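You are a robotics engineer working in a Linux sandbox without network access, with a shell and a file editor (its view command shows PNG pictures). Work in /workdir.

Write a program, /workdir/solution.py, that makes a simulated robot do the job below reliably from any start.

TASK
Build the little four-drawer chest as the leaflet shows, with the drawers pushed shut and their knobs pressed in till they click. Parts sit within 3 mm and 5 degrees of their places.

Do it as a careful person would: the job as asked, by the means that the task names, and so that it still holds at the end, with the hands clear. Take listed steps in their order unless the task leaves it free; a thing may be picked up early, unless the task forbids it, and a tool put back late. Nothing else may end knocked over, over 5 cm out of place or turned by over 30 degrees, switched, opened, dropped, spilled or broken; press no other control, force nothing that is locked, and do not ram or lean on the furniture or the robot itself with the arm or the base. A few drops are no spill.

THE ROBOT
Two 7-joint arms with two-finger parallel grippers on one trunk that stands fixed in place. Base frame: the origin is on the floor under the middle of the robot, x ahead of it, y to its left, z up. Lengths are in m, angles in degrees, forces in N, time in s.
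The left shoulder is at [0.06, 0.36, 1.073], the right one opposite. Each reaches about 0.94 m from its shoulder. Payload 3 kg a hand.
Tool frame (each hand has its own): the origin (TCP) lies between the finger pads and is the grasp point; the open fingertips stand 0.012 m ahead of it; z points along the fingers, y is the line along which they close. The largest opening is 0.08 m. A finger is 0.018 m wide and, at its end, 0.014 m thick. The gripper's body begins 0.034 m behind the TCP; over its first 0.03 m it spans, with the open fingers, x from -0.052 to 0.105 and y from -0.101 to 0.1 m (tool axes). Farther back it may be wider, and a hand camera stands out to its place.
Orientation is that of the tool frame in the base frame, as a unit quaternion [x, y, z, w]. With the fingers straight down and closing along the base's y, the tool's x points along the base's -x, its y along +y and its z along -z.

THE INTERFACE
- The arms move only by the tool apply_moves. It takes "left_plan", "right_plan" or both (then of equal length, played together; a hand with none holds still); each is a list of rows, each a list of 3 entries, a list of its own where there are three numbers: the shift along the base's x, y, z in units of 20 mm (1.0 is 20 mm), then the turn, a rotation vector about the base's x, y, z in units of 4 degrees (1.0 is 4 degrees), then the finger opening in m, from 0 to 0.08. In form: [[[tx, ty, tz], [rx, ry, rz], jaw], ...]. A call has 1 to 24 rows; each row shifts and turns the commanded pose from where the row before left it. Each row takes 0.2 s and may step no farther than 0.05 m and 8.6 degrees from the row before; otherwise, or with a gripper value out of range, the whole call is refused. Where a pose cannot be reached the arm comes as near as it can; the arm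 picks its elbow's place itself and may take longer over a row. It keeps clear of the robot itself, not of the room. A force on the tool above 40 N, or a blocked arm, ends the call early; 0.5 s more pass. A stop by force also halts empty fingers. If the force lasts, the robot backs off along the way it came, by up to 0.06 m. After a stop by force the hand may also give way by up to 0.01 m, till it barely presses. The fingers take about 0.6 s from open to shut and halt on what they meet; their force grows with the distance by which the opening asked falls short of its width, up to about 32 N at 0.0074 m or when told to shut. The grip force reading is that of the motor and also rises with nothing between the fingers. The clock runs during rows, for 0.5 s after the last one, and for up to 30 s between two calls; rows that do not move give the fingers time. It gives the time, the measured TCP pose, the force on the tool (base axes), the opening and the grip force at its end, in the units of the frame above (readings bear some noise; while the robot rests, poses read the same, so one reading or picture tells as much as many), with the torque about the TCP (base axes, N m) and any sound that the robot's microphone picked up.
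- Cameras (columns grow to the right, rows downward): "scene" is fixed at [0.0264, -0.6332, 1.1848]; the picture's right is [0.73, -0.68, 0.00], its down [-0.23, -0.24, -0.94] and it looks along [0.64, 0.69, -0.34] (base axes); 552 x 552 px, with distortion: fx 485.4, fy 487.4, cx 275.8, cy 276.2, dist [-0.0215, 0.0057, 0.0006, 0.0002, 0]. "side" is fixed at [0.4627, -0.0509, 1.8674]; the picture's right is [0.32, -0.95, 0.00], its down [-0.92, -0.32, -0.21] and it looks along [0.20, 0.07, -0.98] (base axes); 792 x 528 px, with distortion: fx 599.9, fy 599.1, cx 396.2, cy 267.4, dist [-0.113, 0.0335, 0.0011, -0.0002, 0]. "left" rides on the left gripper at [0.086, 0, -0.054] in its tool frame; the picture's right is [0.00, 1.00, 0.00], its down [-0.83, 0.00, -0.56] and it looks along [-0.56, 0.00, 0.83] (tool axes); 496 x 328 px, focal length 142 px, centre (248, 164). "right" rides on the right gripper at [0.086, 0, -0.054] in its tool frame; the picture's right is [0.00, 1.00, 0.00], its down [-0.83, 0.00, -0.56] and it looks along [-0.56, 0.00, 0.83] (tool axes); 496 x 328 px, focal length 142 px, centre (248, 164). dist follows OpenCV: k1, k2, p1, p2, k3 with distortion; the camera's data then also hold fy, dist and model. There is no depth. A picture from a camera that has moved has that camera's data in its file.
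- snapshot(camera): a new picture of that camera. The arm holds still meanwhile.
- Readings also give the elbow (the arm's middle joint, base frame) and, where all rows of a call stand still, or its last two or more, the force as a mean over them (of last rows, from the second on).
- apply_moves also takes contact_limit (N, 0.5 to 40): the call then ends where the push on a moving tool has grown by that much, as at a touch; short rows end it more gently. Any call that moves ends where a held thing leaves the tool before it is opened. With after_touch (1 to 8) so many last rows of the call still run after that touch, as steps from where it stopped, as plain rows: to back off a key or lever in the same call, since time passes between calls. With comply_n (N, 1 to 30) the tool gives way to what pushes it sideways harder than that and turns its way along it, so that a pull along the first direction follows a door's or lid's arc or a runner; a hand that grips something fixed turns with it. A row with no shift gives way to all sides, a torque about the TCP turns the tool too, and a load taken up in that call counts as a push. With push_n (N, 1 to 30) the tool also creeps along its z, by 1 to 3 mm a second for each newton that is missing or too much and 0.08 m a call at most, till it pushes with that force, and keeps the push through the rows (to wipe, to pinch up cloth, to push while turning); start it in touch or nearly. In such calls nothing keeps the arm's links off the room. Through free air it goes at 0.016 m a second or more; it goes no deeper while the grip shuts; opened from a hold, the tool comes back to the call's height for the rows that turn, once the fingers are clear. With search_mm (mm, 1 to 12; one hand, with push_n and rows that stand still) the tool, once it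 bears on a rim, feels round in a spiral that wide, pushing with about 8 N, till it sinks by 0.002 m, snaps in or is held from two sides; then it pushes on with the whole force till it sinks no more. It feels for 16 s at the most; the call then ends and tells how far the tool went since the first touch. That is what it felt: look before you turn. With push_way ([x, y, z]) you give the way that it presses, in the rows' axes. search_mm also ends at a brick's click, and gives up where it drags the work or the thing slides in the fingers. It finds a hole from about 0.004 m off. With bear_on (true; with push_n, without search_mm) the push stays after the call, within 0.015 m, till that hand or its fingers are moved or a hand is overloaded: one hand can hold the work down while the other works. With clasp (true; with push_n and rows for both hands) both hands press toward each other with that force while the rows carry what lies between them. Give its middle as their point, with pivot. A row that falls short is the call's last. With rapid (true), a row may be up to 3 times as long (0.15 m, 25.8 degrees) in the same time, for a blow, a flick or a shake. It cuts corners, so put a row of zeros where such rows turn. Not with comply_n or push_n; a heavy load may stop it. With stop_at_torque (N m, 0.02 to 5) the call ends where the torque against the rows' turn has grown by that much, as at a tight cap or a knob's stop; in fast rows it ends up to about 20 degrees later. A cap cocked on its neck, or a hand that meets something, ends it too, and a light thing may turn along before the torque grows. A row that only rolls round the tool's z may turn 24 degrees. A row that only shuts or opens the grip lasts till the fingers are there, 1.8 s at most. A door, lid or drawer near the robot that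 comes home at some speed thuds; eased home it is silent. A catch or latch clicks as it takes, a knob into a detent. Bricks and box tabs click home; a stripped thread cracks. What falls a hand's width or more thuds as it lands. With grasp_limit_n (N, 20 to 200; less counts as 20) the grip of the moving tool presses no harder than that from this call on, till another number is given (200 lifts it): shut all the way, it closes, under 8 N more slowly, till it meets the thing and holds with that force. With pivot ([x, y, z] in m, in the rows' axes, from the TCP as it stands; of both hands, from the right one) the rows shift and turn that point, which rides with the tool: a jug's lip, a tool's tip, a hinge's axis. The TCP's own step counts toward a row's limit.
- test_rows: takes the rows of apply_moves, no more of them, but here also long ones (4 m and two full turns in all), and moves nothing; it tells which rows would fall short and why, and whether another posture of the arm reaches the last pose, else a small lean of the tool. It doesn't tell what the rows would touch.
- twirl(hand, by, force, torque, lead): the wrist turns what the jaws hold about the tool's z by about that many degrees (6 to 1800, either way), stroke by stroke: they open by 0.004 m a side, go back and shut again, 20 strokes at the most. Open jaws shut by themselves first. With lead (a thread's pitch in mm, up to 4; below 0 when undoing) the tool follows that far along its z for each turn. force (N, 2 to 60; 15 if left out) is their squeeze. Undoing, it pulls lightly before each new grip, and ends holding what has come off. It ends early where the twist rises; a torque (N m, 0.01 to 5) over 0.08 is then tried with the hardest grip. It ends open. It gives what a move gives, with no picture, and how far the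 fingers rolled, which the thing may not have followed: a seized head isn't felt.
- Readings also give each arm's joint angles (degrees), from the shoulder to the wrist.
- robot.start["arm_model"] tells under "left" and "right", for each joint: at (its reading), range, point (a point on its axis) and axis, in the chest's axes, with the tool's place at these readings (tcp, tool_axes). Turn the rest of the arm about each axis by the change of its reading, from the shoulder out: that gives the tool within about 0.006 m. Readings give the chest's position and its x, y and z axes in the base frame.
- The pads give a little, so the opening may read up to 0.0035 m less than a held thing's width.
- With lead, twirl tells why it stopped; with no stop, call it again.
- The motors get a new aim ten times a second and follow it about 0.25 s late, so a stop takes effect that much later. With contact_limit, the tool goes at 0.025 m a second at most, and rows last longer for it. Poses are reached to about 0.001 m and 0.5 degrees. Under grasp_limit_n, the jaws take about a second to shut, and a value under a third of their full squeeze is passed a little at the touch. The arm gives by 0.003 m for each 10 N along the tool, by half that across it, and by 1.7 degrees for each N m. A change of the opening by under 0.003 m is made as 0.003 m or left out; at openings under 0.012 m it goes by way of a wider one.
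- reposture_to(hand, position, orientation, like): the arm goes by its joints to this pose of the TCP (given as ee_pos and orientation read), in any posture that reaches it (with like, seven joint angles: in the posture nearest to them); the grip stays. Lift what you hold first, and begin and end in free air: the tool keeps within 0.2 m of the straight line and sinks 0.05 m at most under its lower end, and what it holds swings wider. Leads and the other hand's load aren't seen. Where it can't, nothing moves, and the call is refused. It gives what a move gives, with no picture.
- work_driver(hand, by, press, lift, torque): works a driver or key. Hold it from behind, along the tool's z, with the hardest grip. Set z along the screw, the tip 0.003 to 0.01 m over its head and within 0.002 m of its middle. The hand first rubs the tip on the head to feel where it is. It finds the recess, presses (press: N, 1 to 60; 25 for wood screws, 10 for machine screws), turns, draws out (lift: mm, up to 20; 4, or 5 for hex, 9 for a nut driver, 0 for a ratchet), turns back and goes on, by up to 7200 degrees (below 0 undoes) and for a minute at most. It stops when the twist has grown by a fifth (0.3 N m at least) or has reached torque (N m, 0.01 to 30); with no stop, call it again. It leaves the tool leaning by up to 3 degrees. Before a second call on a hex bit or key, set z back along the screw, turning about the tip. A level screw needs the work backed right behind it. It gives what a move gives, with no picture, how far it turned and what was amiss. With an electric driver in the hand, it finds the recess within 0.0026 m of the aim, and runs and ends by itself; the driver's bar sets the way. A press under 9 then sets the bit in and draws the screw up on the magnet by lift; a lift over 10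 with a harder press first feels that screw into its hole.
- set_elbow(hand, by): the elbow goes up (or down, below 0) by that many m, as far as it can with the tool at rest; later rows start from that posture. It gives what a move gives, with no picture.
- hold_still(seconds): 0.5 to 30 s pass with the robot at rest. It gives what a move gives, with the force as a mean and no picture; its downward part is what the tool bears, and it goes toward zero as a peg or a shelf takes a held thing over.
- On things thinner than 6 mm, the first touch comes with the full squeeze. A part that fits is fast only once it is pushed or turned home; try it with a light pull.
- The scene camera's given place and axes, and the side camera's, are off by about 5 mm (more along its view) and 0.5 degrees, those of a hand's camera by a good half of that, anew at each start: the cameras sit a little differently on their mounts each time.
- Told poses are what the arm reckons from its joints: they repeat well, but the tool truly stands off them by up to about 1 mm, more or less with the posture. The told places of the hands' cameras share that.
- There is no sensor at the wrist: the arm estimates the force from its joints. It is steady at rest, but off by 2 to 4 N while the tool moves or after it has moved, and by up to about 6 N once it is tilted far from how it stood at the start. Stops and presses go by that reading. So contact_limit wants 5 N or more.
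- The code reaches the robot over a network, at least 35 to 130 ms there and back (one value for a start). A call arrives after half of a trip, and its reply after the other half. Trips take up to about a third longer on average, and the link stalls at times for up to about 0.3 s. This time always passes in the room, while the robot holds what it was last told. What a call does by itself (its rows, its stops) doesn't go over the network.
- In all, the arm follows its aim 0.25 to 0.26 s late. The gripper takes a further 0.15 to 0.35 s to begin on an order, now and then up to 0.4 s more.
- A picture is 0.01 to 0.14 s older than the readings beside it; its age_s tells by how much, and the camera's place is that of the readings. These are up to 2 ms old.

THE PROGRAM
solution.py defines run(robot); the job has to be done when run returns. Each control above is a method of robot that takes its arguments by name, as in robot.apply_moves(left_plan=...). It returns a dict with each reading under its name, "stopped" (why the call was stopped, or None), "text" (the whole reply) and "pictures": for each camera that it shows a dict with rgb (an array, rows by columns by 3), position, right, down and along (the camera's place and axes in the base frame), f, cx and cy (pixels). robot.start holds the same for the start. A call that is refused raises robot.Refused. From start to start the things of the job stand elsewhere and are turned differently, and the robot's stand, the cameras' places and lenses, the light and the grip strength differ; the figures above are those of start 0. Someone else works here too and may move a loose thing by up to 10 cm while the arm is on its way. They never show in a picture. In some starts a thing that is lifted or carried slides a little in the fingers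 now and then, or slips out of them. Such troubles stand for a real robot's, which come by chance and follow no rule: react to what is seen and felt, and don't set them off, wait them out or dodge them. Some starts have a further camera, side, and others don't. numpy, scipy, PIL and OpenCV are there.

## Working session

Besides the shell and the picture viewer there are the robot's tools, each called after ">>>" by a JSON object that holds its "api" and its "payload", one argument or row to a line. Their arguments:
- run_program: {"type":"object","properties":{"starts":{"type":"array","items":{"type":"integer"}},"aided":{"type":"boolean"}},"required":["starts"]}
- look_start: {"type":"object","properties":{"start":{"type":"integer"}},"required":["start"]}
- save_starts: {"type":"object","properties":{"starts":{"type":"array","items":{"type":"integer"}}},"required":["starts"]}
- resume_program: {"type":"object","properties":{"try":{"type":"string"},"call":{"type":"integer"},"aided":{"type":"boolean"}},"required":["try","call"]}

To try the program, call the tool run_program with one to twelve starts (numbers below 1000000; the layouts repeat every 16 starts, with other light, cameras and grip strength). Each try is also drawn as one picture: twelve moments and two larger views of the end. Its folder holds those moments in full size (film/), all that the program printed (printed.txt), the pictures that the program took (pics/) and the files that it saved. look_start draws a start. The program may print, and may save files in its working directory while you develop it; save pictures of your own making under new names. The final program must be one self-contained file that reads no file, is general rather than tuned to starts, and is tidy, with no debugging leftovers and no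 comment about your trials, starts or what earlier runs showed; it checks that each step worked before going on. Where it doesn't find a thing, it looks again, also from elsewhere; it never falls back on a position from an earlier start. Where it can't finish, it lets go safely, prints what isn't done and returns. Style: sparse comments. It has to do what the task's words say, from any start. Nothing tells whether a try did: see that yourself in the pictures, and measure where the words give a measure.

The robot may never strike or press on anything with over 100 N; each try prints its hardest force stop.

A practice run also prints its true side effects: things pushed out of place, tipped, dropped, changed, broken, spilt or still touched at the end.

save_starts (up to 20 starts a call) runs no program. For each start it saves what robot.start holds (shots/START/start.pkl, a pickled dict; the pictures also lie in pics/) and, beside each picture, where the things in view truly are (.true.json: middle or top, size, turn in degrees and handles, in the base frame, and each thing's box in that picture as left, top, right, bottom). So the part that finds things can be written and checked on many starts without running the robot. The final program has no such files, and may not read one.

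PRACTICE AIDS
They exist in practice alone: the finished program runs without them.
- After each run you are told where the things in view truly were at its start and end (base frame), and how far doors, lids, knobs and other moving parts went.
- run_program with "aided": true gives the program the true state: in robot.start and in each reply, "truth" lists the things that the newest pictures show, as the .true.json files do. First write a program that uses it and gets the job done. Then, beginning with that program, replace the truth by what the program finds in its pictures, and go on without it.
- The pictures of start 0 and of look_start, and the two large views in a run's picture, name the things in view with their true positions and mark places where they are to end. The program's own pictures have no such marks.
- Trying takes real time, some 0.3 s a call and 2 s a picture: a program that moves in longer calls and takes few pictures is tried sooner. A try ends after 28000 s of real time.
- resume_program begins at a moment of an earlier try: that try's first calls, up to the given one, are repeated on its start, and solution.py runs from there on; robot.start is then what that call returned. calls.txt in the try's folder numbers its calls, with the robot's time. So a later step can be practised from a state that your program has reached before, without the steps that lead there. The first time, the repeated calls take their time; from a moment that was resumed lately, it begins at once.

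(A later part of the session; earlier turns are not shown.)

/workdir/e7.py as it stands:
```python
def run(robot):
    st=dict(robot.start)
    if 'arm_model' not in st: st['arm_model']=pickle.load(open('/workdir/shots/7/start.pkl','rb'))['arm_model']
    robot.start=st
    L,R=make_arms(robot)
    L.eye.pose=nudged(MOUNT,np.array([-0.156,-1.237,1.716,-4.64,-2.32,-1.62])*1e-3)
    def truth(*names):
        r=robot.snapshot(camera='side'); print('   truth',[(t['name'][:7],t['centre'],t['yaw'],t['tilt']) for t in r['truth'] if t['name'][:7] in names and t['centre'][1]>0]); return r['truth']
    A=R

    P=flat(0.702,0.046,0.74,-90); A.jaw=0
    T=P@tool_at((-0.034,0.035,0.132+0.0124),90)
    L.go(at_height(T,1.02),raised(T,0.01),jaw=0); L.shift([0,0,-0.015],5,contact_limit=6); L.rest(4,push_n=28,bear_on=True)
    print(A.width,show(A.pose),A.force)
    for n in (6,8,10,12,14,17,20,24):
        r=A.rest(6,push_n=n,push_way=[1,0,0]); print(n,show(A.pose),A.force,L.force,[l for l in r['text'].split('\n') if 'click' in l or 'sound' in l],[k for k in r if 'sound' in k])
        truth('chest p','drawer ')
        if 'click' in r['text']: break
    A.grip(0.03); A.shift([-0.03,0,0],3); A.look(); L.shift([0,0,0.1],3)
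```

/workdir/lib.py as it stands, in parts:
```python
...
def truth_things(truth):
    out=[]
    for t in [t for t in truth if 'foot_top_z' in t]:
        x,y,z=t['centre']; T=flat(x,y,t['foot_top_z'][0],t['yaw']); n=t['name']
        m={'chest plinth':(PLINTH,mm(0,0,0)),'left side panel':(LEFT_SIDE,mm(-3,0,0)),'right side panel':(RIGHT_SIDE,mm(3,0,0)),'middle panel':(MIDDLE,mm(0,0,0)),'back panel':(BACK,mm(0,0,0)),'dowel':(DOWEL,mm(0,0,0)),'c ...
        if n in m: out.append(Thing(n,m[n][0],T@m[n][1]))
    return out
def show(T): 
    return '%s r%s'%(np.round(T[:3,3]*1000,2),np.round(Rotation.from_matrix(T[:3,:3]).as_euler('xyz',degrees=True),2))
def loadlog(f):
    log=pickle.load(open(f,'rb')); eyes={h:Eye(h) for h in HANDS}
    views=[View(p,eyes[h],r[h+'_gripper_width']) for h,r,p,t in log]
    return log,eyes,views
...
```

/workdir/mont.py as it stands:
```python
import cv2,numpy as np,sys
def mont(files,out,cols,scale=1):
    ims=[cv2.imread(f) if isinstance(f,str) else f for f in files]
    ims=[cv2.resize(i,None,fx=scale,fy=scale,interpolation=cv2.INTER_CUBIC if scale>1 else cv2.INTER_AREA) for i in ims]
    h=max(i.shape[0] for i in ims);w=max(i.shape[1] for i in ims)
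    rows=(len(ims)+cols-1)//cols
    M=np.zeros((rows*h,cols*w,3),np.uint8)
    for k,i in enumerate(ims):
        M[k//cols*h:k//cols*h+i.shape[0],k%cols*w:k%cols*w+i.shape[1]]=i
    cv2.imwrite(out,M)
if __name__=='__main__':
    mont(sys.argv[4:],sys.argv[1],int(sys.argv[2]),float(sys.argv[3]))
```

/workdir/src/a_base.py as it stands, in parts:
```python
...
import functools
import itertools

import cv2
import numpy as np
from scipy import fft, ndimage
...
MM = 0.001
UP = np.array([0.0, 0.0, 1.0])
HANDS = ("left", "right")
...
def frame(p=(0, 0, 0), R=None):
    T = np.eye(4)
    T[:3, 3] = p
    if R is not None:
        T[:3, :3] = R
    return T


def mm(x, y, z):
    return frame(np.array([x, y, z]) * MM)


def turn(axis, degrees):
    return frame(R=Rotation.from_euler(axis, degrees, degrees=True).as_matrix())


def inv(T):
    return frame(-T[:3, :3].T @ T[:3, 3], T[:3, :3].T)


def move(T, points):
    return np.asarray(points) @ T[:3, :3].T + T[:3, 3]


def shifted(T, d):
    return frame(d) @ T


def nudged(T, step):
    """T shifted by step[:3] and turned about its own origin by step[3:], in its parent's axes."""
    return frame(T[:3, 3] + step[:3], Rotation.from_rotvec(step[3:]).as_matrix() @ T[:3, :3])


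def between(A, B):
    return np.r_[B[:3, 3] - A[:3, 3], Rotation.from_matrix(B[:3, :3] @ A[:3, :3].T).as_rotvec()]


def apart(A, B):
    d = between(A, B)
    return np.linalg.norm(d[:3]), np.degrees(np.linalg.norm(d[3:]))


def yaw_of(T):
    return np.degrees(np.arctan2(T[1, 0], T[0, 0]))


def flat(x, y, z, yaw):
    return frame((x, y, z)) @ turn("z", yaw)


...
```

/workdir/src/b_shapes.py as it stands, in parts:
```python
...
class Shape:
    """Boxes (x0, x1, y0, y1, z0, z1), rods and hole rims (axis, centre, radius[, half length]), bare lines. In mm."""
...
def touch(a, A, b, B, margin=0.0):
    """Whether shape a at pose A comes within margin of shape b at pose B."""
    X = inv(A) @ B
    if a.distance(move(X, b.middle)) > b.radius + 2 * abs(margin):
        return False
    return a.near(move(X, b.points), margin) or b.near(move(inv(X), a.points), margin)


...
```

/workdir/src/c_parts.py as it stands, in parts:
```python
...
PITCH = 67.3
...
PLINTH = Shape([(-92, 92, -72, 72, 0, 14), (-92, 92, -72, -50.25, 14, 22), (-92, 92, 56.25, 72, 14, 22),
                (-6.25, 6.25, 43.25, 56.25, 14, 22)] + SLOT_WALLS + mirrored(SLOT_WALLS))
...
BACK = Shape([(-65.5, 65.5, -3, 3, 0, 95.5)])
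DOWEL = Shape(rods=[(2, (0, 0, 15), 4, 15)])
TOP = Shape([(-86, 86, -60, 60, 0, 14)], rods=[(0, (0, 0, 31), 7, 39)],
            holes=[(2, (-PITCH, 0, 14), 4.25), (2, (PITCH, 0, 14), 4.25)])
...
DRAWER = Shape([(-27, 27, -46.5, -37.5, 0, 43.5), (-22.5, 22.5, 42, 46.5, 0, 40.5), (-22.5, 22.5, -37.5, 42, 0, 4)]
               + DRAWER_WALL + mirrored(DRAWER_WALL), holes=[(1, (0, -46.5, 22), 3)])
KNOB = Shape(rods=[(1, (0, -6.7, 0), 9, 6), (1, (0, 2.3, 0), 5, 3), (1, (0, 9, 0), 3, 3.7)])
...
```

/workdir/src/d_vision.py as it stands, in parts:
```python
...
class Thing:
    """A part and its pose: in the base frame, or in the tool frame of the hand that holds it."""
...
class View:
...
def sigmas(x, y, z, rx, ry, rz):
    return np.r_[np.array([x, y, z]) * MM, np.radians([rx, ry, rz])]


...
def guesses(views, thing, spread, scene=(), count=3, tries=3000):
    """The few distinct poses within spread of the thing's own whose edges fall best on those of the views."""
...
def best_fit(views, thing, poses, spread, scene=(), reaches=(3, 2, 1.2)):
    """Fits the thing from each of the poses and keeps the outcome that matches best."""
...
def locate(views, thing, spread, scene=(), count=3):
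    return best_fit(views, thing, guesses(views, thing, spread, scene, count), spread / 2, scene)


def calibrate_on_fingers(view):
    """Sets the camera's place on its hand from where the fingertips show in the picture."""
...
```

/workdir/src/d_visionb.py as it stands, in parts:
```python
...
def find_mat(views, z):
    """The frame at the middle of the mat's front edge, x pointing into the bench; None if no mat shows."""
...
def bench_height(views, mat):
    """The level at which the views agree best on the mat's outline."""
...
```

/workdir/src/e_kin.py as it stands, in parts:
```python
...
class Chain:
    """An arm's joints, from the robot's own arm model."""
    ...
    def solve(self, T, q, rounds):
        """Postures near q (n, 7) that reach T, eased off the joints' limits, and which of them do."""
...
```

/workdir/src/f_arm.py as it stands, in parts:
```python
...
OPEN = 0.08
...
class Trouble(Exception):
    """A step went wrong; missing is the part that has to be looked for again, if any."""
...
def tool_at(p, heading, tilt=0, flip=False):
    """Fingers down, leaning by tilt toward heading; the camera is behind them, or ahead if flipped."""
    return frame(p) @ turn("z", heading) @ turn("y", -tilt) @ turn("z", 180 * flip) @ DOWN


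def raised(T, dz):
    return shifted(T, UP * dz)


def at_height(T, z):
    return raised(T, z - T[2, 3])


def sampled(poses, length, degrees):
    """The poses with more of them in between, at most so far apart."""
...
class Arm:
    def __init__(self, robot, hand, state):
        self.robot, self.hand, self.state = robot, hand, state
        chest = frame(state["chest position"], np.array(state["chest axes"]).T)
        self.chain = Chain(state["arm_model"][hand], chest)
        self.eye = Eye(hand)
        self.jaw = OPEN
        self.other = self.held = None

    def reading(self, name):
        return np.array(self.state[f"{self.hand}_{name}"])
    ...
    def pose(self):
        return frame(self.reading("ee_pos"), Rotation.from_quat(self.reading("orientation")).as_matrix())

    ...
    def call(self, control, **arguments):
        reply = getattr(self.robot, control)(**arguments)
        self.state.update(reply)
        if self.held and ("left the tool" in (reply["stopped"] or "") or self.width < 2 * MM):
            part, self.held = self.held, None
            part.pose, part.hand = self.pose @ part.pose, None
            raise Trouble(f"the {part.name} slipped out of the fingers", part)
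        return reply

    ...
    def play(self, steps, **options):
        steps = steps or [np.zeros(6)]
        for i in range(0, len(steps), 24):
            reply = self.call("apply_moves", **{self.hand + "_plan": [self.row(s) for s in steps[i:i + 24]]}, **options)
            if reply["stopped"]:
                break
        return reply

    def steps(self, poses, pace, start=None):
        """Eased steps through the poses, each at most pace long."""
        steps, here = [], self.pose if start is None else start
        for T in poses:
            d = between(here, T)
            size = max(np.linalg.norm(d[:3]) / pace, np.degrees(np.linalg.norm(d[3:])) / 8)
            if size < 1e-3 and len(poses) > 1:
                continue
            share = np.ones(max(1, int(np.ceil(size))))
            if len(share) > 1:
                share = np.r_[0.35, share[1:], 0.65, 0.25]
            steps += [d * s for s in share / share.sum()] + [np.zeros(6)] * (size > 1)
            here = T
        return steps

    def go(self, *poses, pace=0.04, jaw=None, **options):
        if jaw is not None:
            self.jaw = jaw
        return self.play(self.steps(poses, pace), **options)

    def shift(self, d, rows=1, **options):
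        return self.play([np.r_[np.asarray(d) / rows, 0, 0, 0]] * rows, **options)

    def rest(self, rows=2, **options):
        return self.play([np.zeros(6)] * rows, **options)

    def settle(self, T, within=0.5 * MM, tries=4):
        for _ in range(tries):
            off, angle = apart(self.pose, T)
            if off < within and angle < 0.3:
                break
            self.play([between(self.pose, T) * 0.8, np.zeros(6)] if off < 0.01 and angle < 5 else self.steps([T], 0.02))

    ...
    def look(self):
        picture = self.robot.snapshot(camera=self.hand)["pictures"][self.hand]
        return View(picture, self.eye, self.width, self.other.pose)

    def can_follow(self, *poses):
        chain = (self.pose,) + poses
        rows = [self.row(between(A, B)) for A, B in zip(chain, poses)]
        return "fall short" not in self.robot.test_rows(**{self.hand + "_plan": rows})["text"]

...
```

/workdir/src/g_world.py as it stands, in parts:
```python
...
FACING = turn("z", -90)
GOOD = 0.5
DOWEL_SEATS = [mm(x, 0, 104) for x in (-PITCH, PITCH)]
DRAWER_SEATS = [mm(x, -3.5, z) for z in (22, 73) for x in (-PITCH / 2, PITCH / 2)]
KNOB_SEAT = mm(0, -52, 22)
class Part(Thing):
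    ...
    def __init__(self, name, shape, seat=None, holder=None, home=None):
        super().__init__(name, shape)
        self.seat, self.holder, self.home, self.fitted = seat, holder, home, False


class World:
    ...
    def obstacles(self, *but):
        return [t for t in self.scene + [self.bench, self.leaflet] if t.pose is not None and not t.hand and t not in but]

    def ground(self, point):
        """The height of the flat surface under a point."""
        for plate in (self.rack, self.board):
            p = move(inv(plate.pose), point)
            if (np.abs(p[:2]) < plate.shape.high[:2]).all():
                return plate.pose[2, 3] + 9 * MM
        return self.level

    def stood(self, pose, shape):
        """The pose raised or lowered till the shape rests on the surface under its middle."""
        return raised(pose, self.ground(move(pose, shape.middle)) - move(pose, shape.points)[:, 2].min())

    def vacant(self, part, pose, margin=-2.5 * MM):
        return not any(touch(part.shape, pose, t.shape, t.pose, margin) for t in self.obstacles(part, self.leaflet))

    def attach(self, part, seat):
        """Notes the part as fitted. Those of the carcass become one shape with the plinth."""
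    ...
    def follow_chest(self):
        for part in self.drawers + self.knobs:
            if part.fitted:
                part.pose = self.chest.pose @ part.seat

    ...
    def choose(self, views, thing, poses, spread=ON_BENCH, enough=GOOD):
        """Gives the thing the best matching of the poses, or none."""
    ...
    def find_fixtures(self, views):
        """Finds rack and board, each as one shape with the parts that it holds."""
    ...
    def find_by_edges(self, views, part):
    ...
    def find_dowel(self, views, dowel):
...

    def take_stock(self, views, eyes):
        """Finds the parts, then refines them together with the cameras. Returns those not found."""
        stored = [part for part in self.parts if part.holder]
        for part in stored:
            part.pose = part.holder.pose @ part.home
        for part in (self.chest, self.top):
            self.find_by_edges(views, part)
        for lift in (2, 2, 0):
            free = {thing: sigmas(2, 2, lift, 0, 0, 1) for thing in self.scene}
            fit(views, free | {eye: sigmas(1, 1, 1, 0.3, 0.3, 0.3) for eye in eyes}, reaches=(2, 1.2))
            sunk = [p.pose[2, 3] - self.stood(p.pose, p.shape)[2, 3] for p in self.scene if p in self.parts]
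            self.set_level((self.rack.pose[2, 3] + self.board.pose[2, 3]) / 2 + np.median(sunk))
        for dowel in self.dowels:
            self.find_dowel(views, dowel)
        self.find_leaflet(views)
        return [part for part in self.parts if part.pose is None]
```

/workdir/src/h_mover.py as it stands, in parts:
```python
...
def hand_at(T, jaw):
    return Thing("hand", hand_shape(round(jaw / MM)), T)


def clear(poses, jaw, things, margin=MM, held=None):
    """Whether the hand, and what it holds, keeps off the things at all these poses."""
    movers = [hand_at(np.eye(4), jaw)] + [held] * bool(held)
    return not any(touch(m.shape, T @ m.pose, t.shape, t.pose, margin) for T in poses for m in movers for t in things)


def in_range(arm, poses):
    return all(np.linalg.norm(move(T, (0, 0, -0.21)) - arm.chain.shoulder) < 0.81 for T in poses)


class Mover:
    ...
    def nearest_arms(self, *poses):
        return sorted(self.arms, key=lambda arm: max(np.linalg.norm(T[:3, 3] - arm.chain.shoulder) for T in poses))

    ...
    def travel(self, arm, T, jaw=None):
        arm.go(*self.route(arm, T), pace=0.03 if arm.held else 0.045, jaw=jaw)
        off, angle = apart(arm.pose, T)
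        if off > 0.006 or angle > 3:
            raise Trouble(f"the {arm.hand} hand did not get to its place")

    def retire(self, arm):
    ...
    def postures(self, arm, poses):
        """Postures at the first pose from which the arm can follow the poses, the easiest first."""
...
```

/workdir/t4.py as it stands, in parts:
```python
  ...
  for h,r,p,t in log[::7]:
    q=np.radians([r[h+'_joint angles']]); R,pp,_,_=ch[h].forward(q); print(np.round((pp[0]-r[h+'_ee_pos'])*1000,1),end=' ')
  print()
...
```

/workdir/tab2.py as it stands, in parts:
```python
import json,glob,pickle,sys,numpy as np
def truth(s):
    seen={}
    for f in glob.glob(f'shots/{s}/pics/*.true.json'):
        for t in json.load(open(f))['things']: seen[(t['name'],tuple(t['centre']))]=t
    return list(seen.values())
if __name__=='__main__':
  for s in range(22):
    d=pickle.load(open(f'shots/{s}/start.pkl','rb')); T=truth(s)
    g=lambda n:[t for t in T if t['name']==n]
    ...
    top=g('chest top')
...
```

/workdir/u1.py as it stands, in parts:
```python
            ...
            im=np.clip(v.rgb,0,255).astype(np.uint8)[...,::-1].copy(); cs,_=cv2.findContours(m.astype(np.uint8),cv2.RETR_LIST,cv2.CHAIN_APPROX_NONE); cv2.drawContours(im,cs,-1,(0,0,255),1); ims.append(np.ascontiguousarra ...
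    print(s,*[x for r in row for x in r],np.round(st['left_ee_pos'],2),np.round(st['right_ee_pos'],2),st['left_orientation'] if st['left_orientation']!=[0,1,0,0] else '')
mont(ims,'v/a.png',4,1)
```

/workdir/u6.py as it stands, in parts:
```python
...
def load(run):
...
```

```bash
cd /workdir && python3 - <<'EOF'
s=open('src/f_arm.py').read()
s=s.replace('''        self.other = self.held = None
''','''        self.other = self.held = None
        self.clicks = 0
''')
s=s.replace('''        self.state.update(reply)
        if self.held''','''        self.state.update(reply)
        self.clicks += bool(re.search("heard:.*(snap|click)", reply["text"]))
        if self.held''')
s=s.replace('''    def shift(self, d, rows=1, **options):
        return self.play([np.r_[np.asarray(d) / rows, 0, 0, 0]] * rows, **options)
''','''    def shift(self, d, pace=0.015, **options):
        rows = max(1, int(np.ceil(np.linalg.norm(d) / pace)))
        return self.play([np.r_[d / rows, 0, 0, 0]] * rows, **options)

    def feel(self, d, limit=6):
        """Moves by d unless the hand touches something first; tells whether it did."""
        return bool(self.shift(d, 0.005, contact_limit=limit)["stopped"])

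    def press(self, way, force, rows=4, **options):
        self.rest(rows, push_n=force, push_way=[float(v) for v in way], **options)
''')
open('src/f_arm.py','w').write(s)
s=open('src/a_base.py').read()
s=s.replace("import itertools\n","import itertools\nimport re\nfrom collections import namedtuple\n")
open('src/a_base.py','w').write(s)
EOF
cat > src/i_seer.py <<'EOF'


# ---------------------------------------------------------------- looking

# Places of the hand over the bench: x, y, z, heading, tilt.
SURVEY = [(0.14, 0.27, 0.21, 0, 0), (0.17, 0.20, 0.21, -70, 0), (0.17, 0.30, 0.21, 70, 0), (0.22, 0.25, 0.21, 0, 20),
          (0.13, 0.03, 0.21, 0, 0), (0.20, 0.00, 0.19, -50, 15), (0.20, -0.02, 0.19, 50, 15),
          (0.17, -0.20, 0.17, 0, 0), (0.20, -0.19, 0.17, 70, 0), (0.23, -0.30, 0.17, 0, 15), (0.20, -0.34, 0.17, -70, 0)]
STANDING = sigmas(3, 3, 0.7, 0, 0, 2)
HELD = sigmas(1.5, 0.3, 1.5, 0.5, 1.5, 0.3)


class Seer(Mover):
    def views_from(self, places):
        views = []
        for x, y, z, heading, tilt in places:
            poses = [self.world.bench.pose @ tool_at((x, y, z + dz), heading, tilt) for dz in (0, 0.05, 0.1)]
            option = self.choose((arm, [T], None) for T in poses for arm in self.nearest_arms(T)
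                                 if arm is not self.steadying and not arm.held
                                 and clear([T], OPEN, self.obstacles(arm), 0.015))
            if option:
                arm, (T,), _ = option
                self.travel(arm, T, OPEN)
                views.append(arm.look())
        return views

    def find_bench(self):
        views = [View(self.robot.start["pictures"][arm.hand], arm.eye, arm.width, arm.other.pose) for arm in self.arms]
        for view in views:
            calibrate_on_fingers(view)
        level = min(arm.chain.shoulder[2] for arm in self.arms) - 0.29
        for bearing in (0, -45, 45):
            mat = find_mat(views, level)
            self.world.bench.pose = turn("z", bearing) @ frame((0.5, 0, level)) if mat is None else mat
            views += self.views_from([(0, -0.1, 0.25, 0, 0), (0.13, 0.1, 0.25, 0, 0)])
            mat = find_mat(views, level)
            if mat is not None:
                self.world.bench.pose = find_mat(views, bench_height(views, mat))
                return
        raise Trouble("the work mat was not found")

    def survey(self):
        world, views = self.world, []
        for offset in ((0, 0, 0, 0, 0), (-0.04, 0.05, 0.02, 0, 0), (0, -0.06, 0, -20, 0)):
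            views += self.views_from(np.add(SURVEY, offset))
            if world.find_fixtures(views):
                break
        else:
            raise Trouble("rack and board were not found")
        for part in world.take_stock(views, [arm.eye for arm in self.arms]):
            self.search(part)

    def search(self, part):
        """Looks for a part round the place where it was last known, then all over the bench."""
        rounds, views, last = [SURVEY, np.add(SURVEY, (-0.03, 0.06, -0.04, 20, 0))], [], part.pose
        if last is not None:
            x, y, _ = move(inv(self.world.bench.pose), last[:3, 3])
            x = np.clip(x, 0.05, 0.22)
            rounds.insert(0, [(x, y, 0.16, heading, 10) for heading in (-60, 0, 60)])
        for places in rounds:
            part.pose = last
            views += self.views_from(places)
            if self.world.find(views, part):
                return
        raise Trouble(f"the {part.name} was not found")

    def sight(self, view, thing, reach=0.006, enough=GOOD):
        """Refines the pose of a thing that stands on something; returns by how much it was off."""
        before, scene = thing.pose, self.world.scene
        for size in (reach, 0.025):
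            thing.pose = before
            spread = np.r_[size, size, 0, 0, 0, min(0.5 * size / thing.shape.radius, 0.3)]
            if best_fit([view], thing, guesses([view], thing, spread, scene) + [before], STANDING, scene) > enough:
                self.world.follow_chest()
                return np.linalg.norm(thing.pose[:3, 3] - before[:3, 3])
        thing.pose = before
        raise Trouble(f"the {thing.name} is not where it was", thing)

    def sight_held(self, view, part):
        """Measures how the part lies between the fingers, where it may have slid."""
        before, scene = part.pose, self.world.scene
        best_fit([view], part, [before], HELD, scene)
        outcomes = [(part.match + 0.08, part.pose)]
        for spread in (sigmas(5, 0, 5, 0, 6, 0), sigmas(14, 0, 14, 0, 20, 0)):
            if max(o[0] for o in outcomes) < 0.8:
                part.pose = before
                outcomes.append((best_fit([view], part, guesses([view], part, spread, scene), HELD, scene), part.pose))
        part.match, part.pose = max(outcomes, key=lambda o: o[0])
EOF
cat > src/j_handler.py <<'EOF'


# ---------------------------------------------------------------- picking up and putting down

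# The tool's pose in the part's frame, the opening to come with, and the width read when it is held.
Grip = namedtuple("Grip", "pose jaw width")
FRONT_TILT = 47


def grips(point, headings, tilts, jaw, width, flip=False):
    return [Grip(tool_at(np.array(point) * MM, heading, tilt, flip), jaw * MM, width * MM)
            for tilt in tilts for heading in headings]


PANEL_GRIPS = grips((0, 0, 90), (90, -90), (0, 15, 28), 32, 12)
BACK_GRIPS = [grip for x in (-34, 34) for grip in grips((x, 0, 87.5), (0, 180), (0, 12), 22, 6)]
DOWEL_GRIPS = grips((0, 0, 33), range(0, 360, 30), (0, 20), 24, 7)
TOP_GRIPS = grips((0, 0, 33), (0, 180), (0, 20, 35), 40, 14)
DRAWER_GRIPS = grips((0, -41.5, 38.5), (90,), (FRONT_TILT,), 64, 54, True)
KNOB_GRIPS = grips((0, -11, 9.3), (90,), (FRONT_TILT,), 30, 16.5, True)
SHIFTING_GRIPS = {DRAWER: grips((0, -42, 44), (0, 180), (0, 15), 26, 9),
                  KNOB: grips((0, -6.7, 7), (90, -90), (0, 20), 30, 16.5)
                  + grips((0, 0, 8), (0, 180), (0, 15), 38, 25.4)}


class Handler(Seer):
    def carries(self, parts, grips, ref, ways):
        """Options for taking one of the parts along one of the ways, which are its poses in the frame of ref."""
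        for part, grip, way in itertools.product(parts, grips, ways):
            take, put = part.pose @ grip.pose, [ref.pose @ X @ grip.pose for X in way]
            top = max(take[2, 3] + 0.11, put[0][2, 3])
            poses = [raised(take, 0.05), take, at_height(take, top), at_height(put[0], top), *put]
            for arm in self.nearest_arms(take, put[-1]):
                if arm is not self.steadying and in_range(arm, poses):
                    if (clear(sampled(poses[1:3], 0.015, 9), grip.jaw, self.obstacles(arm))
                            and clear(sampled(poses[3:], 0.015, 9), grip.jaw, self.obstacles(arm, part))):
                        yield arm, poses, (part, grip, way)

    def fetch(self, parts, grips, ref, ways):
        """Picks up one of the parts; returns the arm and the way that suits its grip, or None."""
        option = self.choose(self.carries(parts, grips, ref, ways))
        if option:
            arm, _, (part, grip, way) = option
            self.grasp(arm, part, grip)
            return arm, way

    def grasp(self, arm, part, grip):
        def take():
            return part.pose @ grip.pose

        hover = move(part.pose, part.shape.points)[:, 2].max() - take()[2, 3] + 0.022
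        arm.jaw, planned = grip.jaw, part.pose
        self.travel(arm, raised(take(), hover + 0.03))
        for _ in range(4):
            moved = self.sight(arm.look(), part)
            if apart(planned, part.pose)[0] > 0.012:
                raise Trouble(f"the {part.name} has been moved")
            if moved < 1.5 * MM and arm.pose[2, 3] < take()[2, 3] + hover + 0.01:
                break
            arm.go(raised(take(), hover), pace=0.02)
        arm.settle(raised(take(), hover), MM)
        if arm.feel(-UP * hover) and arm.pose[2, 3] > take()[2, 3] + 2.5 * MM:
            raise Trouble(f"the fingers met something on their way to the {part.name}", part)
        arm.settle(take())
        arm.grip(0)
        arm.rest()
        if abs(arm.width - grip.width) > 3 * MM:
            arm.grip(grip.jaw)
            raise Trouble(f"the fingers missed the {part.name}", part)
        arm.grip_used, arm.held, part.origin = grip, part, part.pose
        part.pose, part.hand = inv(grip.pose), arm.hand
        arm.shift(UP * 0.012, 0.004)

    def release(self, arm, away):
        part, arm.held = arm.held, None
        part.pose, part.hand = arm.pose @ part.pose, None
        arm.grip(arm.grip_used.jaw)
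        arm.rest(1)
        arm.shift(away, 0.01)

    def tool_for(self, arm, pose):
        return pose @ inv(arm.held.pose)

    def gap(self, arm, pose):
        """How far the held part is from a pose, along that pose's axes."""
        return (inv(pose) @ arm.pose @ arm.held.pose)[:3, 3]

    def align(self, arm, ref, X):
        """Brings the held part to X in the frame of ref, as the hand's camera sees the two."""
        part, chest = arm.held, self.world.chest
        for look in range(4):
            view = arm.look()
            self.sight_held(view, part)
            if self.sight(view, chest, 0.003, 0.4) > 0.012:
                raise Trouble("the chest has been moved")
            if ref is not chest:
                fit([view], {ref: sigmas(0.7, 0.7, 0.1, 0, 0, 0.5)}, self.world.scene, (2, 1.2))
            goal = self.tool_for(arm, ref.pose @ X)
            off, angle = apart(arm.pose, goal)
            if look and off < 0.6 * MM and angle < 0.7:
                break
            arm.settle(goal, 0.3 * MM, 5)

    def lower(self, arm, seat, depth):
        """Lowers the held part into its seat on the chest, which it enters so far above it."""
        part, chest = arm.held, self.world.chest
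        self.travel(arm, self.tool_for(arm, raised(chest.pose @ seat, depth + 0.014)))
        for _ in range(3):
            self.align(arm, chest, raised(seat, depth + 0.008))
            goal = chest.pose @ seat
            arm.settle(self.tool_for(arm, raised(goal, depth + 0.002)), 0.3 * MM, 5)
            arm.feel(-UP * (depth + 0.005))
            if self.gap(arm, goal)[2] > 3.5 * MM:
                arm.press(-UP, 10, 2, search_mm=3)
            if 1.5 * MM < self.gap(arm, goal)[2] < depth - 3 * MM:
                arm.feel(-UP * (self.gap(arm, goal)[2] + 0.004), 15)
            arm.press(-UP, 10, 3)
            self.sight_held(arm.look(), part)
            if np.abs(self.gap(arm, goal)).max() < 2.5 * MM:
                self.release(arm, UP * 0.04)
                self.world.attach(part, seat)
                return
            arm.shift(UP * (depth + 0.008 - self.gap(arm, goal)[2]), 0.006)
        raise Trouble(f"the {part.name} does not go into its seat")

    def set_down(self, arm, pose):
        part = arm.held
        self.travel(arm, self.tool_for(arm, raised(pose, 0.015)))
        self.sight_held(arm.look(), part)
        arm.settle(self.tool_for(arm, raised(pose, 0.008)))
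        arm.feel(-UP * 0.011, 5)
        self.release(arm, UP * 0.04)
        part.pose = pose
        self.sight(arm.look(), part)

    def relocate(self, parts, grips, places):
        """Sets one of the parts down at one of the places."""
        bench = self.world.bench
        ways = [[inv(bench.pose) @ raised(T, 0.015), inv(bench.pose) @ T] for T in places]
        for way in ways:
            taken = self.fetch(parts, grips, bench, [way])
            if taken:
                return self.set_down(taken[0], bench.pose @ way[-1])
        raise Trouble(f"no way to move the {parts[0].name} aside")
EOF
cat > src/k_job.py <<'EOF'


# ---------------------------------------------------------------- the job

DRAWER_WAY = [mm(0, -120, 1), mm(0, -40, 1)]
KNOB_WAY = [KNOB_SEAT @ mm(0, -45, 0), KNOB_SEAT]
DRAWER_PUSH = tool_at((0, -0.0615, 0.026), 90, FRONT_TILT, True)


def on_tips(T, flip):
    """The tool pose that has the lowest edge of its leaning fingertips where T has its origin."""
    return T @ mm(9 if flip else -9, 0, -12)


# Leaning fingertips set into a slot of the plinth, by which it can be slid and turned.
WEDGES = [Grip(mm(x, y, 22) @ turn("z", heading) @ on_tips(tool_at((-0.003, 0, -0.005), 0, 30, flip), flip), jaw, 0)
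          for x, y, jaw in [(0, -3.5, 0.055)] + [(x, y, jaw) for y, jaw in ((3, 0.06), (-18, 0.03), (24, 0.03))
                                                 for x in (-PITCH, PITCH)]
          for flip in (False, True) for heading in (0, 180)]


class Job(Handler):
    def __init__(self, robot):
        super().__init__(robot)
        self.station = None

    # ---- where the chest is built

    def gap_middle(self, x):
        """The bench's y halfway between rack and board at its x."""
        back, sides = inv(self.world.bench.pose), []
        for plate in (self.world.rack, self.world.board):
            points = move(back @ plate.pose, plate.shape.points)
            points = points[np.abs(points[:, 0] - x) < 0.08]
            sides.append(points[np.abs(points[:, 1]).argmin(), 1])
        return np.mean(sides), np.sign(sides[0] - sides[1])

    def front_poses(self, chest):
        """Where the tool has to be for the drawers and knobs of a chest with this pose."""
        return [chest @ seat @ X @ grip.pose for seat in DRAWER_SEATS
                for way, grip in ((DRAWER_WAY, DRAWER_GRIPS[0]), (KNOB_WAY, KNOB_GRIPS[0])) for X in way]

    def holds(self, arm, chest):
        """Options for bearing on the top with shut fingers, out of the way of the hand that works at the front."""
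        things = [hand_at(T, 0.06) for T in self.front_poses(chest)[8:]]
        carcass = Thing("chest", self.world.carcass, chest)
        bearing = np.degrees(np.arctan2(*(chest[:2, 3] - arm.chain.shoulder[:2])[::-1]))
        for tilt, (x, y) in itertools.product((0, 25, 45, 60), ((0, 35), (-40, 30), (40, 30), (-64, 22), (64, 22))):
            for heading, flip in itertools.product(bearing + np.array([0, -30, 30, -60, 60]), (False, True)):
                T = tool_at(move(chest, (x * MM, y * MM, 0.132)), heading, tilt, flip)
                T = on_tips(T, flip) if tilt else T @ mm(0, 0, -12.4)
                poses = [raised(T, 0.05), T]
                if in_range(arm, poses) and clear(poses, 0, things, 0.015) and clear([raised(T, 0.004)], 0, [carcass]):
                    yield arm, poses, None

    def suits(self, chest):
        world, back = self.world, self.world.panels[3]
        arm, front = self.nearest_arms(world.board.pose)[0], self.front_poses(chest)
        fixed = [world.bench, world.rack, world.board]
        if any(touch(PLINTH, raised(chest, 0.008), t.shape, t.pose, 0.006) for t in fixed):
            return False
        if not (clear(front, 0.064, fixed + world.knobs + world.drawers, 0.002) and self.postures(arm, front)):
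            return False
        backs = ([back.pose @ grip.pose, chest @ back.seat @ turn("z", a) @ grip.pose] for grip in BACK_GRIPS for a in (0, 180))
        return (any(self.postures(hand, [poses[0], raised(poses[1], 0.12), poses[1]]) for poses in backs for hand in self.arms)
                and any(self.postures(arm.other, poses) for _, poses, _ in self.holds(arm.other, chest)))

    def choose_station(self):
        for yaw, x, aside in itertools.product((0, 25, -25, 50, -50), (0.135, 0.115, 0.1), (0.025, 0.012, 0)):
            y, to_rack = self.gap_middle(x)
            station = self.world.bench.pose @ flat(x, y + to_rack * aside, 0, yaw) @ FACING
            if self.suits(station):
                self.station = station
                return
        raise Trouble("no place to build the chest at")

    # ---- step 1: the plinth

    def plinth_path(self):
        world, start = self.world, self.world.chest.pose
        things = world.obstacles(world.chest, *world.dowels)
        spots = [move(world.bench.pose, (x, self.gap_middle(x)[0] + dy, 0))
                 for x in (0.16, 0.135, 0.19, 0.11, 0.22) for dy in (0, 0.008, -0.008)]
        ways = [[]] + [[frame(p, start[:3, :3]), frame(p, self.station[:3, :3])] for p in spots]
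        for margin, way in itertools.product((0.012, 0.005, 0.001), ways):
            path = sampled([start, *way, self.station], 0.01, 5)
            free = [T for T in path if min(apart(T, end)[0] + apart(T, end)[1] * 0.002 for end in (start, self.station)) > 2 * margin]
            if not any(touch(PLINTH, raised(T, margin + MM) if t is world.bench else T, t.shape, t.pose, margin)
                       for T in free for t in things):
                return path
        raise Trouble("no room to slide the plinth")

    def clear_dowels(self, path):
        """Stands the dowels aside that are in the plinth's way or would be shut in by the chest."""
        world = self.world
        carcass = Thing("chest", world.carcass, self.station)
        for dowel in world.dowels:
            others = world.obstacles(world.chest, *world.panels) + [carcass]
            takes = ([raised(T, 0.1), T] for T in (dowel.pose @ grip.pose for grip in DOWEL_GRIPS))
            if (any(touch(PLINTH, T, DOWEL, dowel.pose, 0.012) for T in path)
                    or not any(clear(sampled(poses, 0.02, 9), 0.024, others, 0.004) and
                               any(self.postures(arm, poses) for arm in self.arms) for poses in takes)):
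                self.relocate([dowel], DOWEL_GRIPS, self.free_places(dowel, path[::2] + [self.station]))

    def free_places(self, part, plinths):
        """Places on level ground where the part stands well apart from everything, the nearest first."""
        world = self.world
        points = np.vstack([move(t.pose, t.shape.points) for t in world.obstacles(part, world.bench, world.leaflet)])
        points = points[points[:, 2] > world.level + 0.012]
        tree = cKDTree(np.vstack([points] + [move(T, PLINTH.points) for T in plinths])[:, :2])
        spots = move(world.bench.pose, np.mgrid[0.035:0.2:0.012, -0.4:0.4:0.012, 0:1].reshape(3, -1).T)
        spots = spots[tree.query(spots[:, :2])[0] > 0.034]
        places = []
        for p in spots[np.argsort(np.linalg.norm(spots - part.pose[:3, 3], axis=1))]:
            T = world.stood(frame(p, part.pose[:3, :3]), part.shape)
            even = len({world.ground(p + 0.012 * np.array([a, b, 0])) for a in (-1, 1) for b in (-1, 1)}) == 1
            if (even and all(apart(T, other)[0] > 0.025 for other in places) and world.vacant(part, raised(T, 0.002), 0)
                    and not any(touch(PLINTH, P, part.shape, T) for P in plinths)):
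                places.append(T)
                if len(places) == 8:
                    break
        return places

    def strokes(self, path):
        for share in (1, 0.7, 0.45, 0.25):
            stretch = path[:max(2, int(share * len(path)))]
            for wedge in WEDGES:
                poses = [T @ wedge.pose for T in stretch]
                checked = [raised(poses[0], 0.06), raised(poses[0], 0.03)] + poses[::2] + [poses[-1], raised(poses[-1], 0.04)]
                for arm in self.nearest_arms(poses[0], poses[-1]):
                    if in_range(arm, poses) and clear(checked, wedge.jaw, self.obstacles(arm, self.world.chest), 0.004):
                        yield arm, checked[1:2] + poses[:-1:max(4, len(poses) // 10)] + checked[-2:], (wedge, stretch)

    def bring_plinth(self):
        chest = self.world.chest
        for _ in range(10):
            off, angle = apart(chest.pose, self.station)
            if off < 0.006 and angle < 3:
                return self.clear_dowels([chest.pose])
            path = self.plinth_path()
            self.clear_dowels(path)
            option = self.choose(self.strokes(path))
            if not option:
                raise Trouble("no way to slide the plinth")
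            arm, _, (wedge, stretch) = option
            arm.jaw = wedge.jaw
            self.travel(arm, raised(chest.pose @ wedge.pose, 0.06))
            for height in (0.02, 0.008):
                self.sight(arm.look(), chest)
                if apart(chest.pose, path[0])[0] > 0.008:
                    raise Trouble("the plinth has been moved")
                arm.settle(raised(chest.pose @ wedge.pose, height), MM)
            arm.feel(-UP * 0.012)
            if arm.pose[2, 3] > (chest.pose @ wedge.pose)[2, 3] + 0.003:
                raise Trouble("the fingertips missed the plinth's slot", chest)
            arm.press(-UP, 8, 3)
            poses = [T @ wedge.pose for T in sampled([chest.pose] + stretch[1:], 0.005, 3)]
            arm.play([between(A, B) * [1, 1, 0, 0, 0, 1] for A, B in zip(poses, poses[1:])], push_n=8, push_way=[0, 0, -1])
            chest.pose = flat(*(arm.pose @ inv(wedge.pose))[:2, 3], self.world.level, yaw_of(arm.pose @ inv(wedge.pose)))
            arm.shift(UP * 0.05)
            self.sight(arm.look(), chest, 0.01)
        raise Trouble("the plinth does not get to its place")

    # ---- steps 2 to 6: the carcass

    def fit_from_above(self, parts, grips, seats, depth):
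        chest = self.world.chest
        taken = self.fetch([p for p in parts if not p.fitted], grips, chest, [[raised(S, depth + 0.014), S] for S in seats])
        if not taken:
            raise Trouble(f"no way to fit the {parts[0].name}")
        arm, way = taken
        self.lower(arm, way[-1], depth)

    def fit_panel(self, panel):
        if panel.shape is BACK:
            self.fit_from_above([panel], BACK_GRIPS, [panel.seat, panel.seat @ turn("z", 180)], 0.096)
        else:
            self.fit_from_above([panel], PANEL_GRIPS, [panel.seat], 0.008)

    def fit_dowel(self, seat):
        self.fit_from_above(self.world.dowels, DOWEL_GRIPS, [seat @ turn("z", a) for a in range(0, 360, 90)], 0.014)

    def fit_top(self):
        top = self.world.top
        self.fit_from_above([top], TOP_GRIPS, [top.seat, top.seat @ turn("z", 180)], 0.016)

    # ---- steps 7 and 8: drawers and knobs

    def steady_chest(self):
        if self.steadying:
            return
        chest = self.world.chest
        option = self.choose(self.holds(self.nearest_arms(self.world.board.pose)[1], chest.pose))
        if not option:
            raise Trouble("no way to hold the chest")
        arm, (above, T), _ = option
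        arm.jaw = 0
        self.travel(arm, above)
        if self.sight(arm.look(), chest, enough=0.35) > 0.008:
            raise Trouble("the chest has been moved")
        arm.go(raised(T, 0.008), pace=0.02)
        arm.feel(-UP * 0.014)
        arm.press(-UP, 26, bear_on=True)
        self.steadying = arm

    def leave_chest(self):
        if self.steadying:
            arm, self.steadying = self.steadying, None
            arm.shift(UP * 0.04, 0.008)

    def fetch_from_board(self, parts, grips, ref, way):
        """Picks up a drawer or knob for the front. One that is shut in is first moved to an emptied place."""
        loose = [part for part in parts if not part.fitted]
        for _ in range(3):
            self.steady_chest()
            taken = self.fetch(loose, grips, ref, [way])
            if taken:
                return taken[0]
            self.leave_chest()
            homes = [parts[i].holder.pose @ parts[i].home for i in (1, 2, 0, 3)]
            self.relocate(loose, SHIFTING_GRIPS[parts[0].shape], [T for T in homes if all(apart(T, p.pose)[0] > 0.05 for p in loose)])
        raise Trouble(f"no way to take a {parts[0].name}")

    def fit_drawer(self, seat):
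        world, chest = self.world, self.world.chest
        arm = self.fetch_from_board(world.drawers, DRAWER_GRIPS, chest, [seat @ X for X in DRAWER_WAY])
        drawer = arm.held
        self.travel(arm, self.tool_for(arm, chest.pose @ seat @ DRAWER_WAY[0]))
        for _ in range(3):
            self.align(arm, chest, seat @ mm(0, -104, 1))
            inward = chest.pose[:3, 1]
            arm.settle(self.tool_for(arm, chest.pose @ seat @ mm(0, -96, 1)), 0.3 * MM, 5)
            if arm.feel(inward * 0.056) and self.gap(arm, chest.pose @ seat)[1] < -0.085:
                arm.press(inward, 8, 2, search_mm=3)
                if self.gap(arm, chest.pose @ seat)[1] > -0.09:
                    arm.feel(-inward * (self.gap(arm, chest.pose @ seat)[1] + 0.04), 10)
            if self.gap(arm, chest.pose @ seat)[1] > -0.046:
                self.release(arm, -inward * 0.035)
                world.attach(drawer, seat)
                return self.shut(arm, drawer)
            arm.shift(-inward * (self.gap(arm, chest.pose @ seat)[1] + 0.11), 0.006)
        raise Trouble("the drawer does not go into its opening")

    def shut(self, arm, drawer):
        """Pushes a drawer home with the shut fingertips."""
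        inward, home = self.world.chest.pose[:3, 1], self.world.chest.pose @ drawer.seat @ DRAWER_PUSH
        arm.grip(0)
        arm.go(shifted(home, -inward * 0.055), pace=0.02)
        for limit in (7, 14, 22):
            arm.feel(inward * ((home[:3, 3] - arm.pose[:3, 3]) @ inward + 0.004), limit)
            if (home[:3, 3] - arm.pose[:3, 3]) @ inward < 1.5 * MM:
                break
        arm.shift(-inward * 0.05)
        view = arm.look()
        self.sight(view, self.world.chest, 0.003, 0.4)
        locate([view], drawer, np.r_[np.abs(inward) * 0.008 + 0.001 * (1 - UP), 0, 0, 0], self.world.scene)

    def fit_knob(self, drawer):
        chest = self.world.chest
        arm = self.fetch_from_board(self.world.knobs, KNOB_GRIPS, drawer, KNOB_WAY)
        knob, clicks = arm.held, arm.clicks
        self.travel(arm, self.tool_for(arm, drawer.pose @ KNOB_WAY[0]))
        for _ in range(3):
            self.align(arm, drawer, KNOB_SEAT @ mm(0, -38, 0))
            inward, goal = chest.pose[:3, 1], drawer.pose @ KNOB_SEAT
            arm.go(self.tool_for(arm, goal @ mm(0, -10, 0)), pace=0.01)
            arm.settle(self.tool_for(arm, goal @ mm(0, -10, 0)), 0.3 * MM, 5)
            arm.feel(inward * 0.013)
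            if arm.clicks == clicks and self.gap(arm, goal)[1] < -4.5 * MM:
                arm.press(inward, 10, 2, search_mm=3)
            for force in (12, 17, 23):
                if arm.clicks == clicks and self.gap(arm, goal)[1] > -4.5 * MM:
                    arm.press(inward, force, 6)
            if arm.clicks > clicks:
                self.release(arm, -inward * 0.045)
                return self.world.attach(knob, drawer.seat @ KNOB_SEAT)
            arm.shift(-inward * 0.04, 0.008)
        raise Trouble("the knob does not click in")

    # ---- the whole

    def attempt(self, step, *arguments):
        for tries_left in range(4, -1, -1):
            try:
                return step(*arguments)
            except Trouble as trouble:
                print("trouble:", trouble)
                if not tries_left:
                    raise
                self.recover(trouble.missing)

    def recover(self, missing):
        for arm in self.arms:
            if arm.held:
                self.set_down(arm, arm.held.origin)
        if missing:
            self.leave_chest()
            self.search(missing)

    def build(self):
        world = self.world
        self.find_bench()
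        self.survey()
        self.choose_station()
        self.attempt(self.bring_plinth)
        for panel in world.panels:
            self.attempt(self.fit_panel, panel)
        for seat in DOWEL_SEATS:
            self.attempt(self.fit_dowel, seat)
        self.attempt(self.fit_top)
        for seat in DRAWER_SEATS:
            self.attempt(self.fit_drawer, seat)
        for drawer in world.drawers:
            self.attempt(self.fit_knob, drawer)

    def withdraw(self):
        self.leave_chest()
        for arm in self.arms:
            self.retire(arm)


def run(robot):
    job = Job(robot)
    try:
        job.build()
    except Trouble as trouble:
        print("Not finished:", trouble, "- not fitted:", ", ".join(p.name for p in job.world.parts[1:] if not p.fitted))
    job.withdraw()
EOF
python3 - <<'EOF'
s=open('/workdir/src/g_world.py').read()
s=s.replace('''    def take_stock(''','''    def find(self, views, part):
        return self.find_dowel(views, part) if part.shape is DOWEL else self.find_by_edges(views, part)

    def take_stock(''')
s=s.replace("self.seat, self.holder, self.home, self.fitted = seat, holder, home, False","self.seat, self.holder, self.home = seat, holder, home\n        self.fitted, self.origin = False, None")
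open('/workdir/src/g_world.py','w').write(s)
s=open('/workdir/src/f_arm.py').read()
s=s.replace("self.other = self.held = None","self.other = self.held = self.grip_used = None")
open('/workdir/src/f_arm.py','w').write(s)
EOF
cat > mock.py <<'EOF'
"""kinematic mock: perfect perception, own IK. python3 mock.py starts..."""
from lib import *
import sys,time
from tab2 import truth
class Refused(Exception): pass
class Fake:
    Refused=Refused
    def __init__(s,n):
        s.start=pickle.load(open(f'shots/{n}/start.pkl','rb')); st=s.start
        chest=frame(st['chest position'],np.array(st['chest axes']).T)
        s.ch={h:Chain(st['arm_model'][h],chest) for h in HANDS}; s.q={h:np.radians(st[h+'_joint angles']) for h in HANDS}
        s.T={h:frame(st[h+'_ee_pos'],Rotation.from_quat(st[h+'_orientation']).as_matrix()) for h in HANDS}; s.w={h:0.08 for h in HANDS}; s.t=0; s.log=[]; s.rep=0
    def follow(s,h,plan,fine):
        T,q=s.T[h],s.q[h][None]; ok=True
        for r in plan:
            B=nudged(T,np.r_[np.array(r[0])*0.02,np.radians(r[1])*4])
            if fine: assert np.linalg.norm(r[0])<=2.5001 and np.linalg.norm(r[1])<=2.1501,r
            for X in sampled([T,B],0.05,12)[1:]:
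                q,re_,_=s.ch[h].solve(X,q,7); ok&=bool(re_[0])
            T=B
        return T,q[0],ok
    def reply(s,text=''):
        d={'stopped':None,'text':text,'time_s':s.t}
        for h in HANDS: d.update({h+'_ee_pos':s.T[h][:3,3],h+'_orientation':Rotation.from_matrix(s.T[h][:3,:3]).as_quat(),h+'_joint angles':np.degrees(s.q[h]),h+'_gripper_width':s.w[h]})
        return d
    def apply_moves(s,**k):
        h='left' if 'left_plan' in k else 'right'; plan=k[h+'_plan']; assert 0<len(plan)<=24
        if 'contact_limit' in k and s.stop: plan=[[list(np.array(r[0])*s.stop),r[1],r[2]] for r in plan]
        s.T[h],s.q[h],ok=s.follow(h,plan,True); s.t+=0.2*len(plan)+0.6
        if not ok: print('   !short',h,show(s.T[h]),np.degrees(s.q[h]).round())
        s.w[h]=max(plan[-1][2],s.width.get(h,0))
        return s.reply('heard: snap' if k.get('push_n',0)>=12 else '')
    width={}; stop=None
    def test_rows(s,**k):
        h='left' if 'left_plan' in k else 'right'; assert len(k[h+'_plan'])<=24
        return {'text':'' if s.follow(h,k[h+'_plan'],False)[2] else 'fall short'}
    def reposture_to(s,hand,position,orientation,like):
        T=frame(position,Rotation.from_quat(orientation).as_matrix()); q,ok,_=s.ch[hand].solve(T,np.radians([like]),40)
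        if not ok[0]: raise Refused()
        s.T[hand],s.q[hand]=T,q[0]; s.t+=4; s.rep+=1
        return s.reply()
def layout(n):
    th=truth_things(truth(n%16)+truth(n%16+16) if n%16<6 else truth(n%16)); W={}
    for t in th:
        if not any(apart(t.pose,o.pose)[0]<0.004 for o in W.get(t.shape,[])): W.setdefault(t.shape,[]).append(t)
    return W
EDGE={3:1,7:1,8:1,9:1,11:1,13:1,15:1}
class MockJob(Job):
    def find_bench(s):
        w=s.world; L=layout(s.n); Rb=turn('z',-45 if s.n%16==1 else 0)
        w.rack.pose=L[BACK][0].pose@inv(w.panels[3].home)
        ds=L[DRAWER]; M=ds[0].pose; M=min(ds,key=lambda t:(inv(M)@t.pose)[0,3]).pose; w.board.pose=M@inv(w.drawers[0].home)
        y=move(inv(Rb),(w.rack.pose[:3,3]+w.board.pose[:3,3])/2)[1]
        w.bench.pose=Rb@frame((0.595 if s.n%16 in EDGE else 0.545,y,0.74))
        w.leaflet.shape=Shape(np.array([(0.35+0.3*z,0.6,-0.4,0.4,z,z+0.03) for z in np.arange(0,0.3,0.03)])/MM,step=12)
    def survey(s):
        s.views_from(SURVEY); w=s.world; L=layout(s.n); w.leaflet.pose=w.bench.pose
        for p in w.parts:
            if p.holder: p.pose=p.holder.pose@p.home
        w.chest.pose=L[PLINTH][0].pose; w.top.pose=L[TOP][0].pose
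        ds=[frame(t.pose[:3,3]) for t in L[DOWEL]]
        if len(ds)<2: ds.append(w.rack.pose@mm(112,0,9))
        for d,T in zip(w.dowels,ds): d.pose=T
    def sight(s,*a,**k): return 0
    def sight_held(s,*a): pass
    def choose_station(s):
        t=time.time(); super().choose_station(); X=inv(s.world.bench.pose)@s.station@inv(FACING); s.note('station(%.0f %.0f %.0f) %.1fs'%(X[0,3]*1e3,X[1,3]*1e3,yaw_of(X),time.time()-t))
    def note(s,x): print(x,end=' ',flush=True)
    def grasp(s,arm,part,grip):
        s.note('%s:%s%s'%(arm.hand[0].upper(),part.name[:4],'*'*s.robot.rep)); s.robot.rep=0
        g=arm.grip
        def gg(j):
            s.robot.width={arm.hand:grip.width} if j==0 else {}; arm.grip=g; return g(j)
        arm.grip=gg; super().grasp(arm,part,grip)
    def release(s,arm,away): s.robot.width={}; super().release(arm,away)
    def gap(s,arm,pose):
        g=super().gap(arm,pose); return g*(np.abs(g)>0.0045)
    def strokes(s,path):
        s.note('stroke(%d)'%len(path)); return super().strokes(path)
    def set_down(s,arm,pose): s.note('down'); super().set_down(arm,pose)
    def steady_chest(s):
        if not s.steadying:
            super().steady_chest(); X=inv(s.world.chest.pose)@s.steadying.pose; s.note('hold(%.0f %.0f t%.0f)'%(X[0,3]*1e3,X[1,3]*1e3,np.degrees(np.arccos(min(1,-X[2,2])))))
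    def attempt(s,step,*a): step(*a)
Arm.look=lambda s:None
fit=locate=lambda *a,**k:None
import lib; lib.fit=lib.locate=fit
if __name__=='__main__':
  for n in map(int,sys.argv[1:]):
    t=time.time(); print('==',n,end=' '); f=Fake(n); j=MockJob(f); j.n=n
    try: j.build(); j.withdraw()
    except Trouble as e: print('TROUBLE',e,end=' ')
    print('| sim %.0f real %.0f'%(f.t,time.time()-t))
EOF
export OMP_NUM_THREADS=1; python3 mock.py 0
```

```text
== 0 Traceback (most recent call last):
  File "/workdir/mock.py", line 91, in <module>
    try: j.build(); j.withdraw()
         ~~~~~~~^^
  File "<string>", line 1625, in build
  File "/workdir/mock.py", line 57, in survey
    s.views_from(SURVEY); w=s.world; L=layout(s.n); w.leaflet.pose=w.bench.pose
    ~~~~~~~~~~~~^^^^^^^^
  File "<string>", line 1108, in views_from
  File "<string>", line 1074, in choose
  File "<string>", line 1021, in retire
  File "<string>", line 728, in go
  File "<string>", line 721, in steps
TypeError: can't multiply sequence by non-int of type 'numpy.bool'
```

```bash
cd /workdir && sed -i 's/\[np.zeros(6)\] \* (size > 1)/[np.zeros(6)] * int(size > 1)/' src/f_arm.py && wc -l src/*.py | tail -1 && export OMP_NUM_THREADS=1; python3 mock.py 0 2>&1 | tail
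```

```text
 1650 total
== 0 station(135 8 25) 1.5s stroke(40) L:left** L:righ L:midd L:back L:dowe L:dowe L:top* hold(-61 21 t25) TROUBLE no way to move the drawer aside | sim 284 real 6
```

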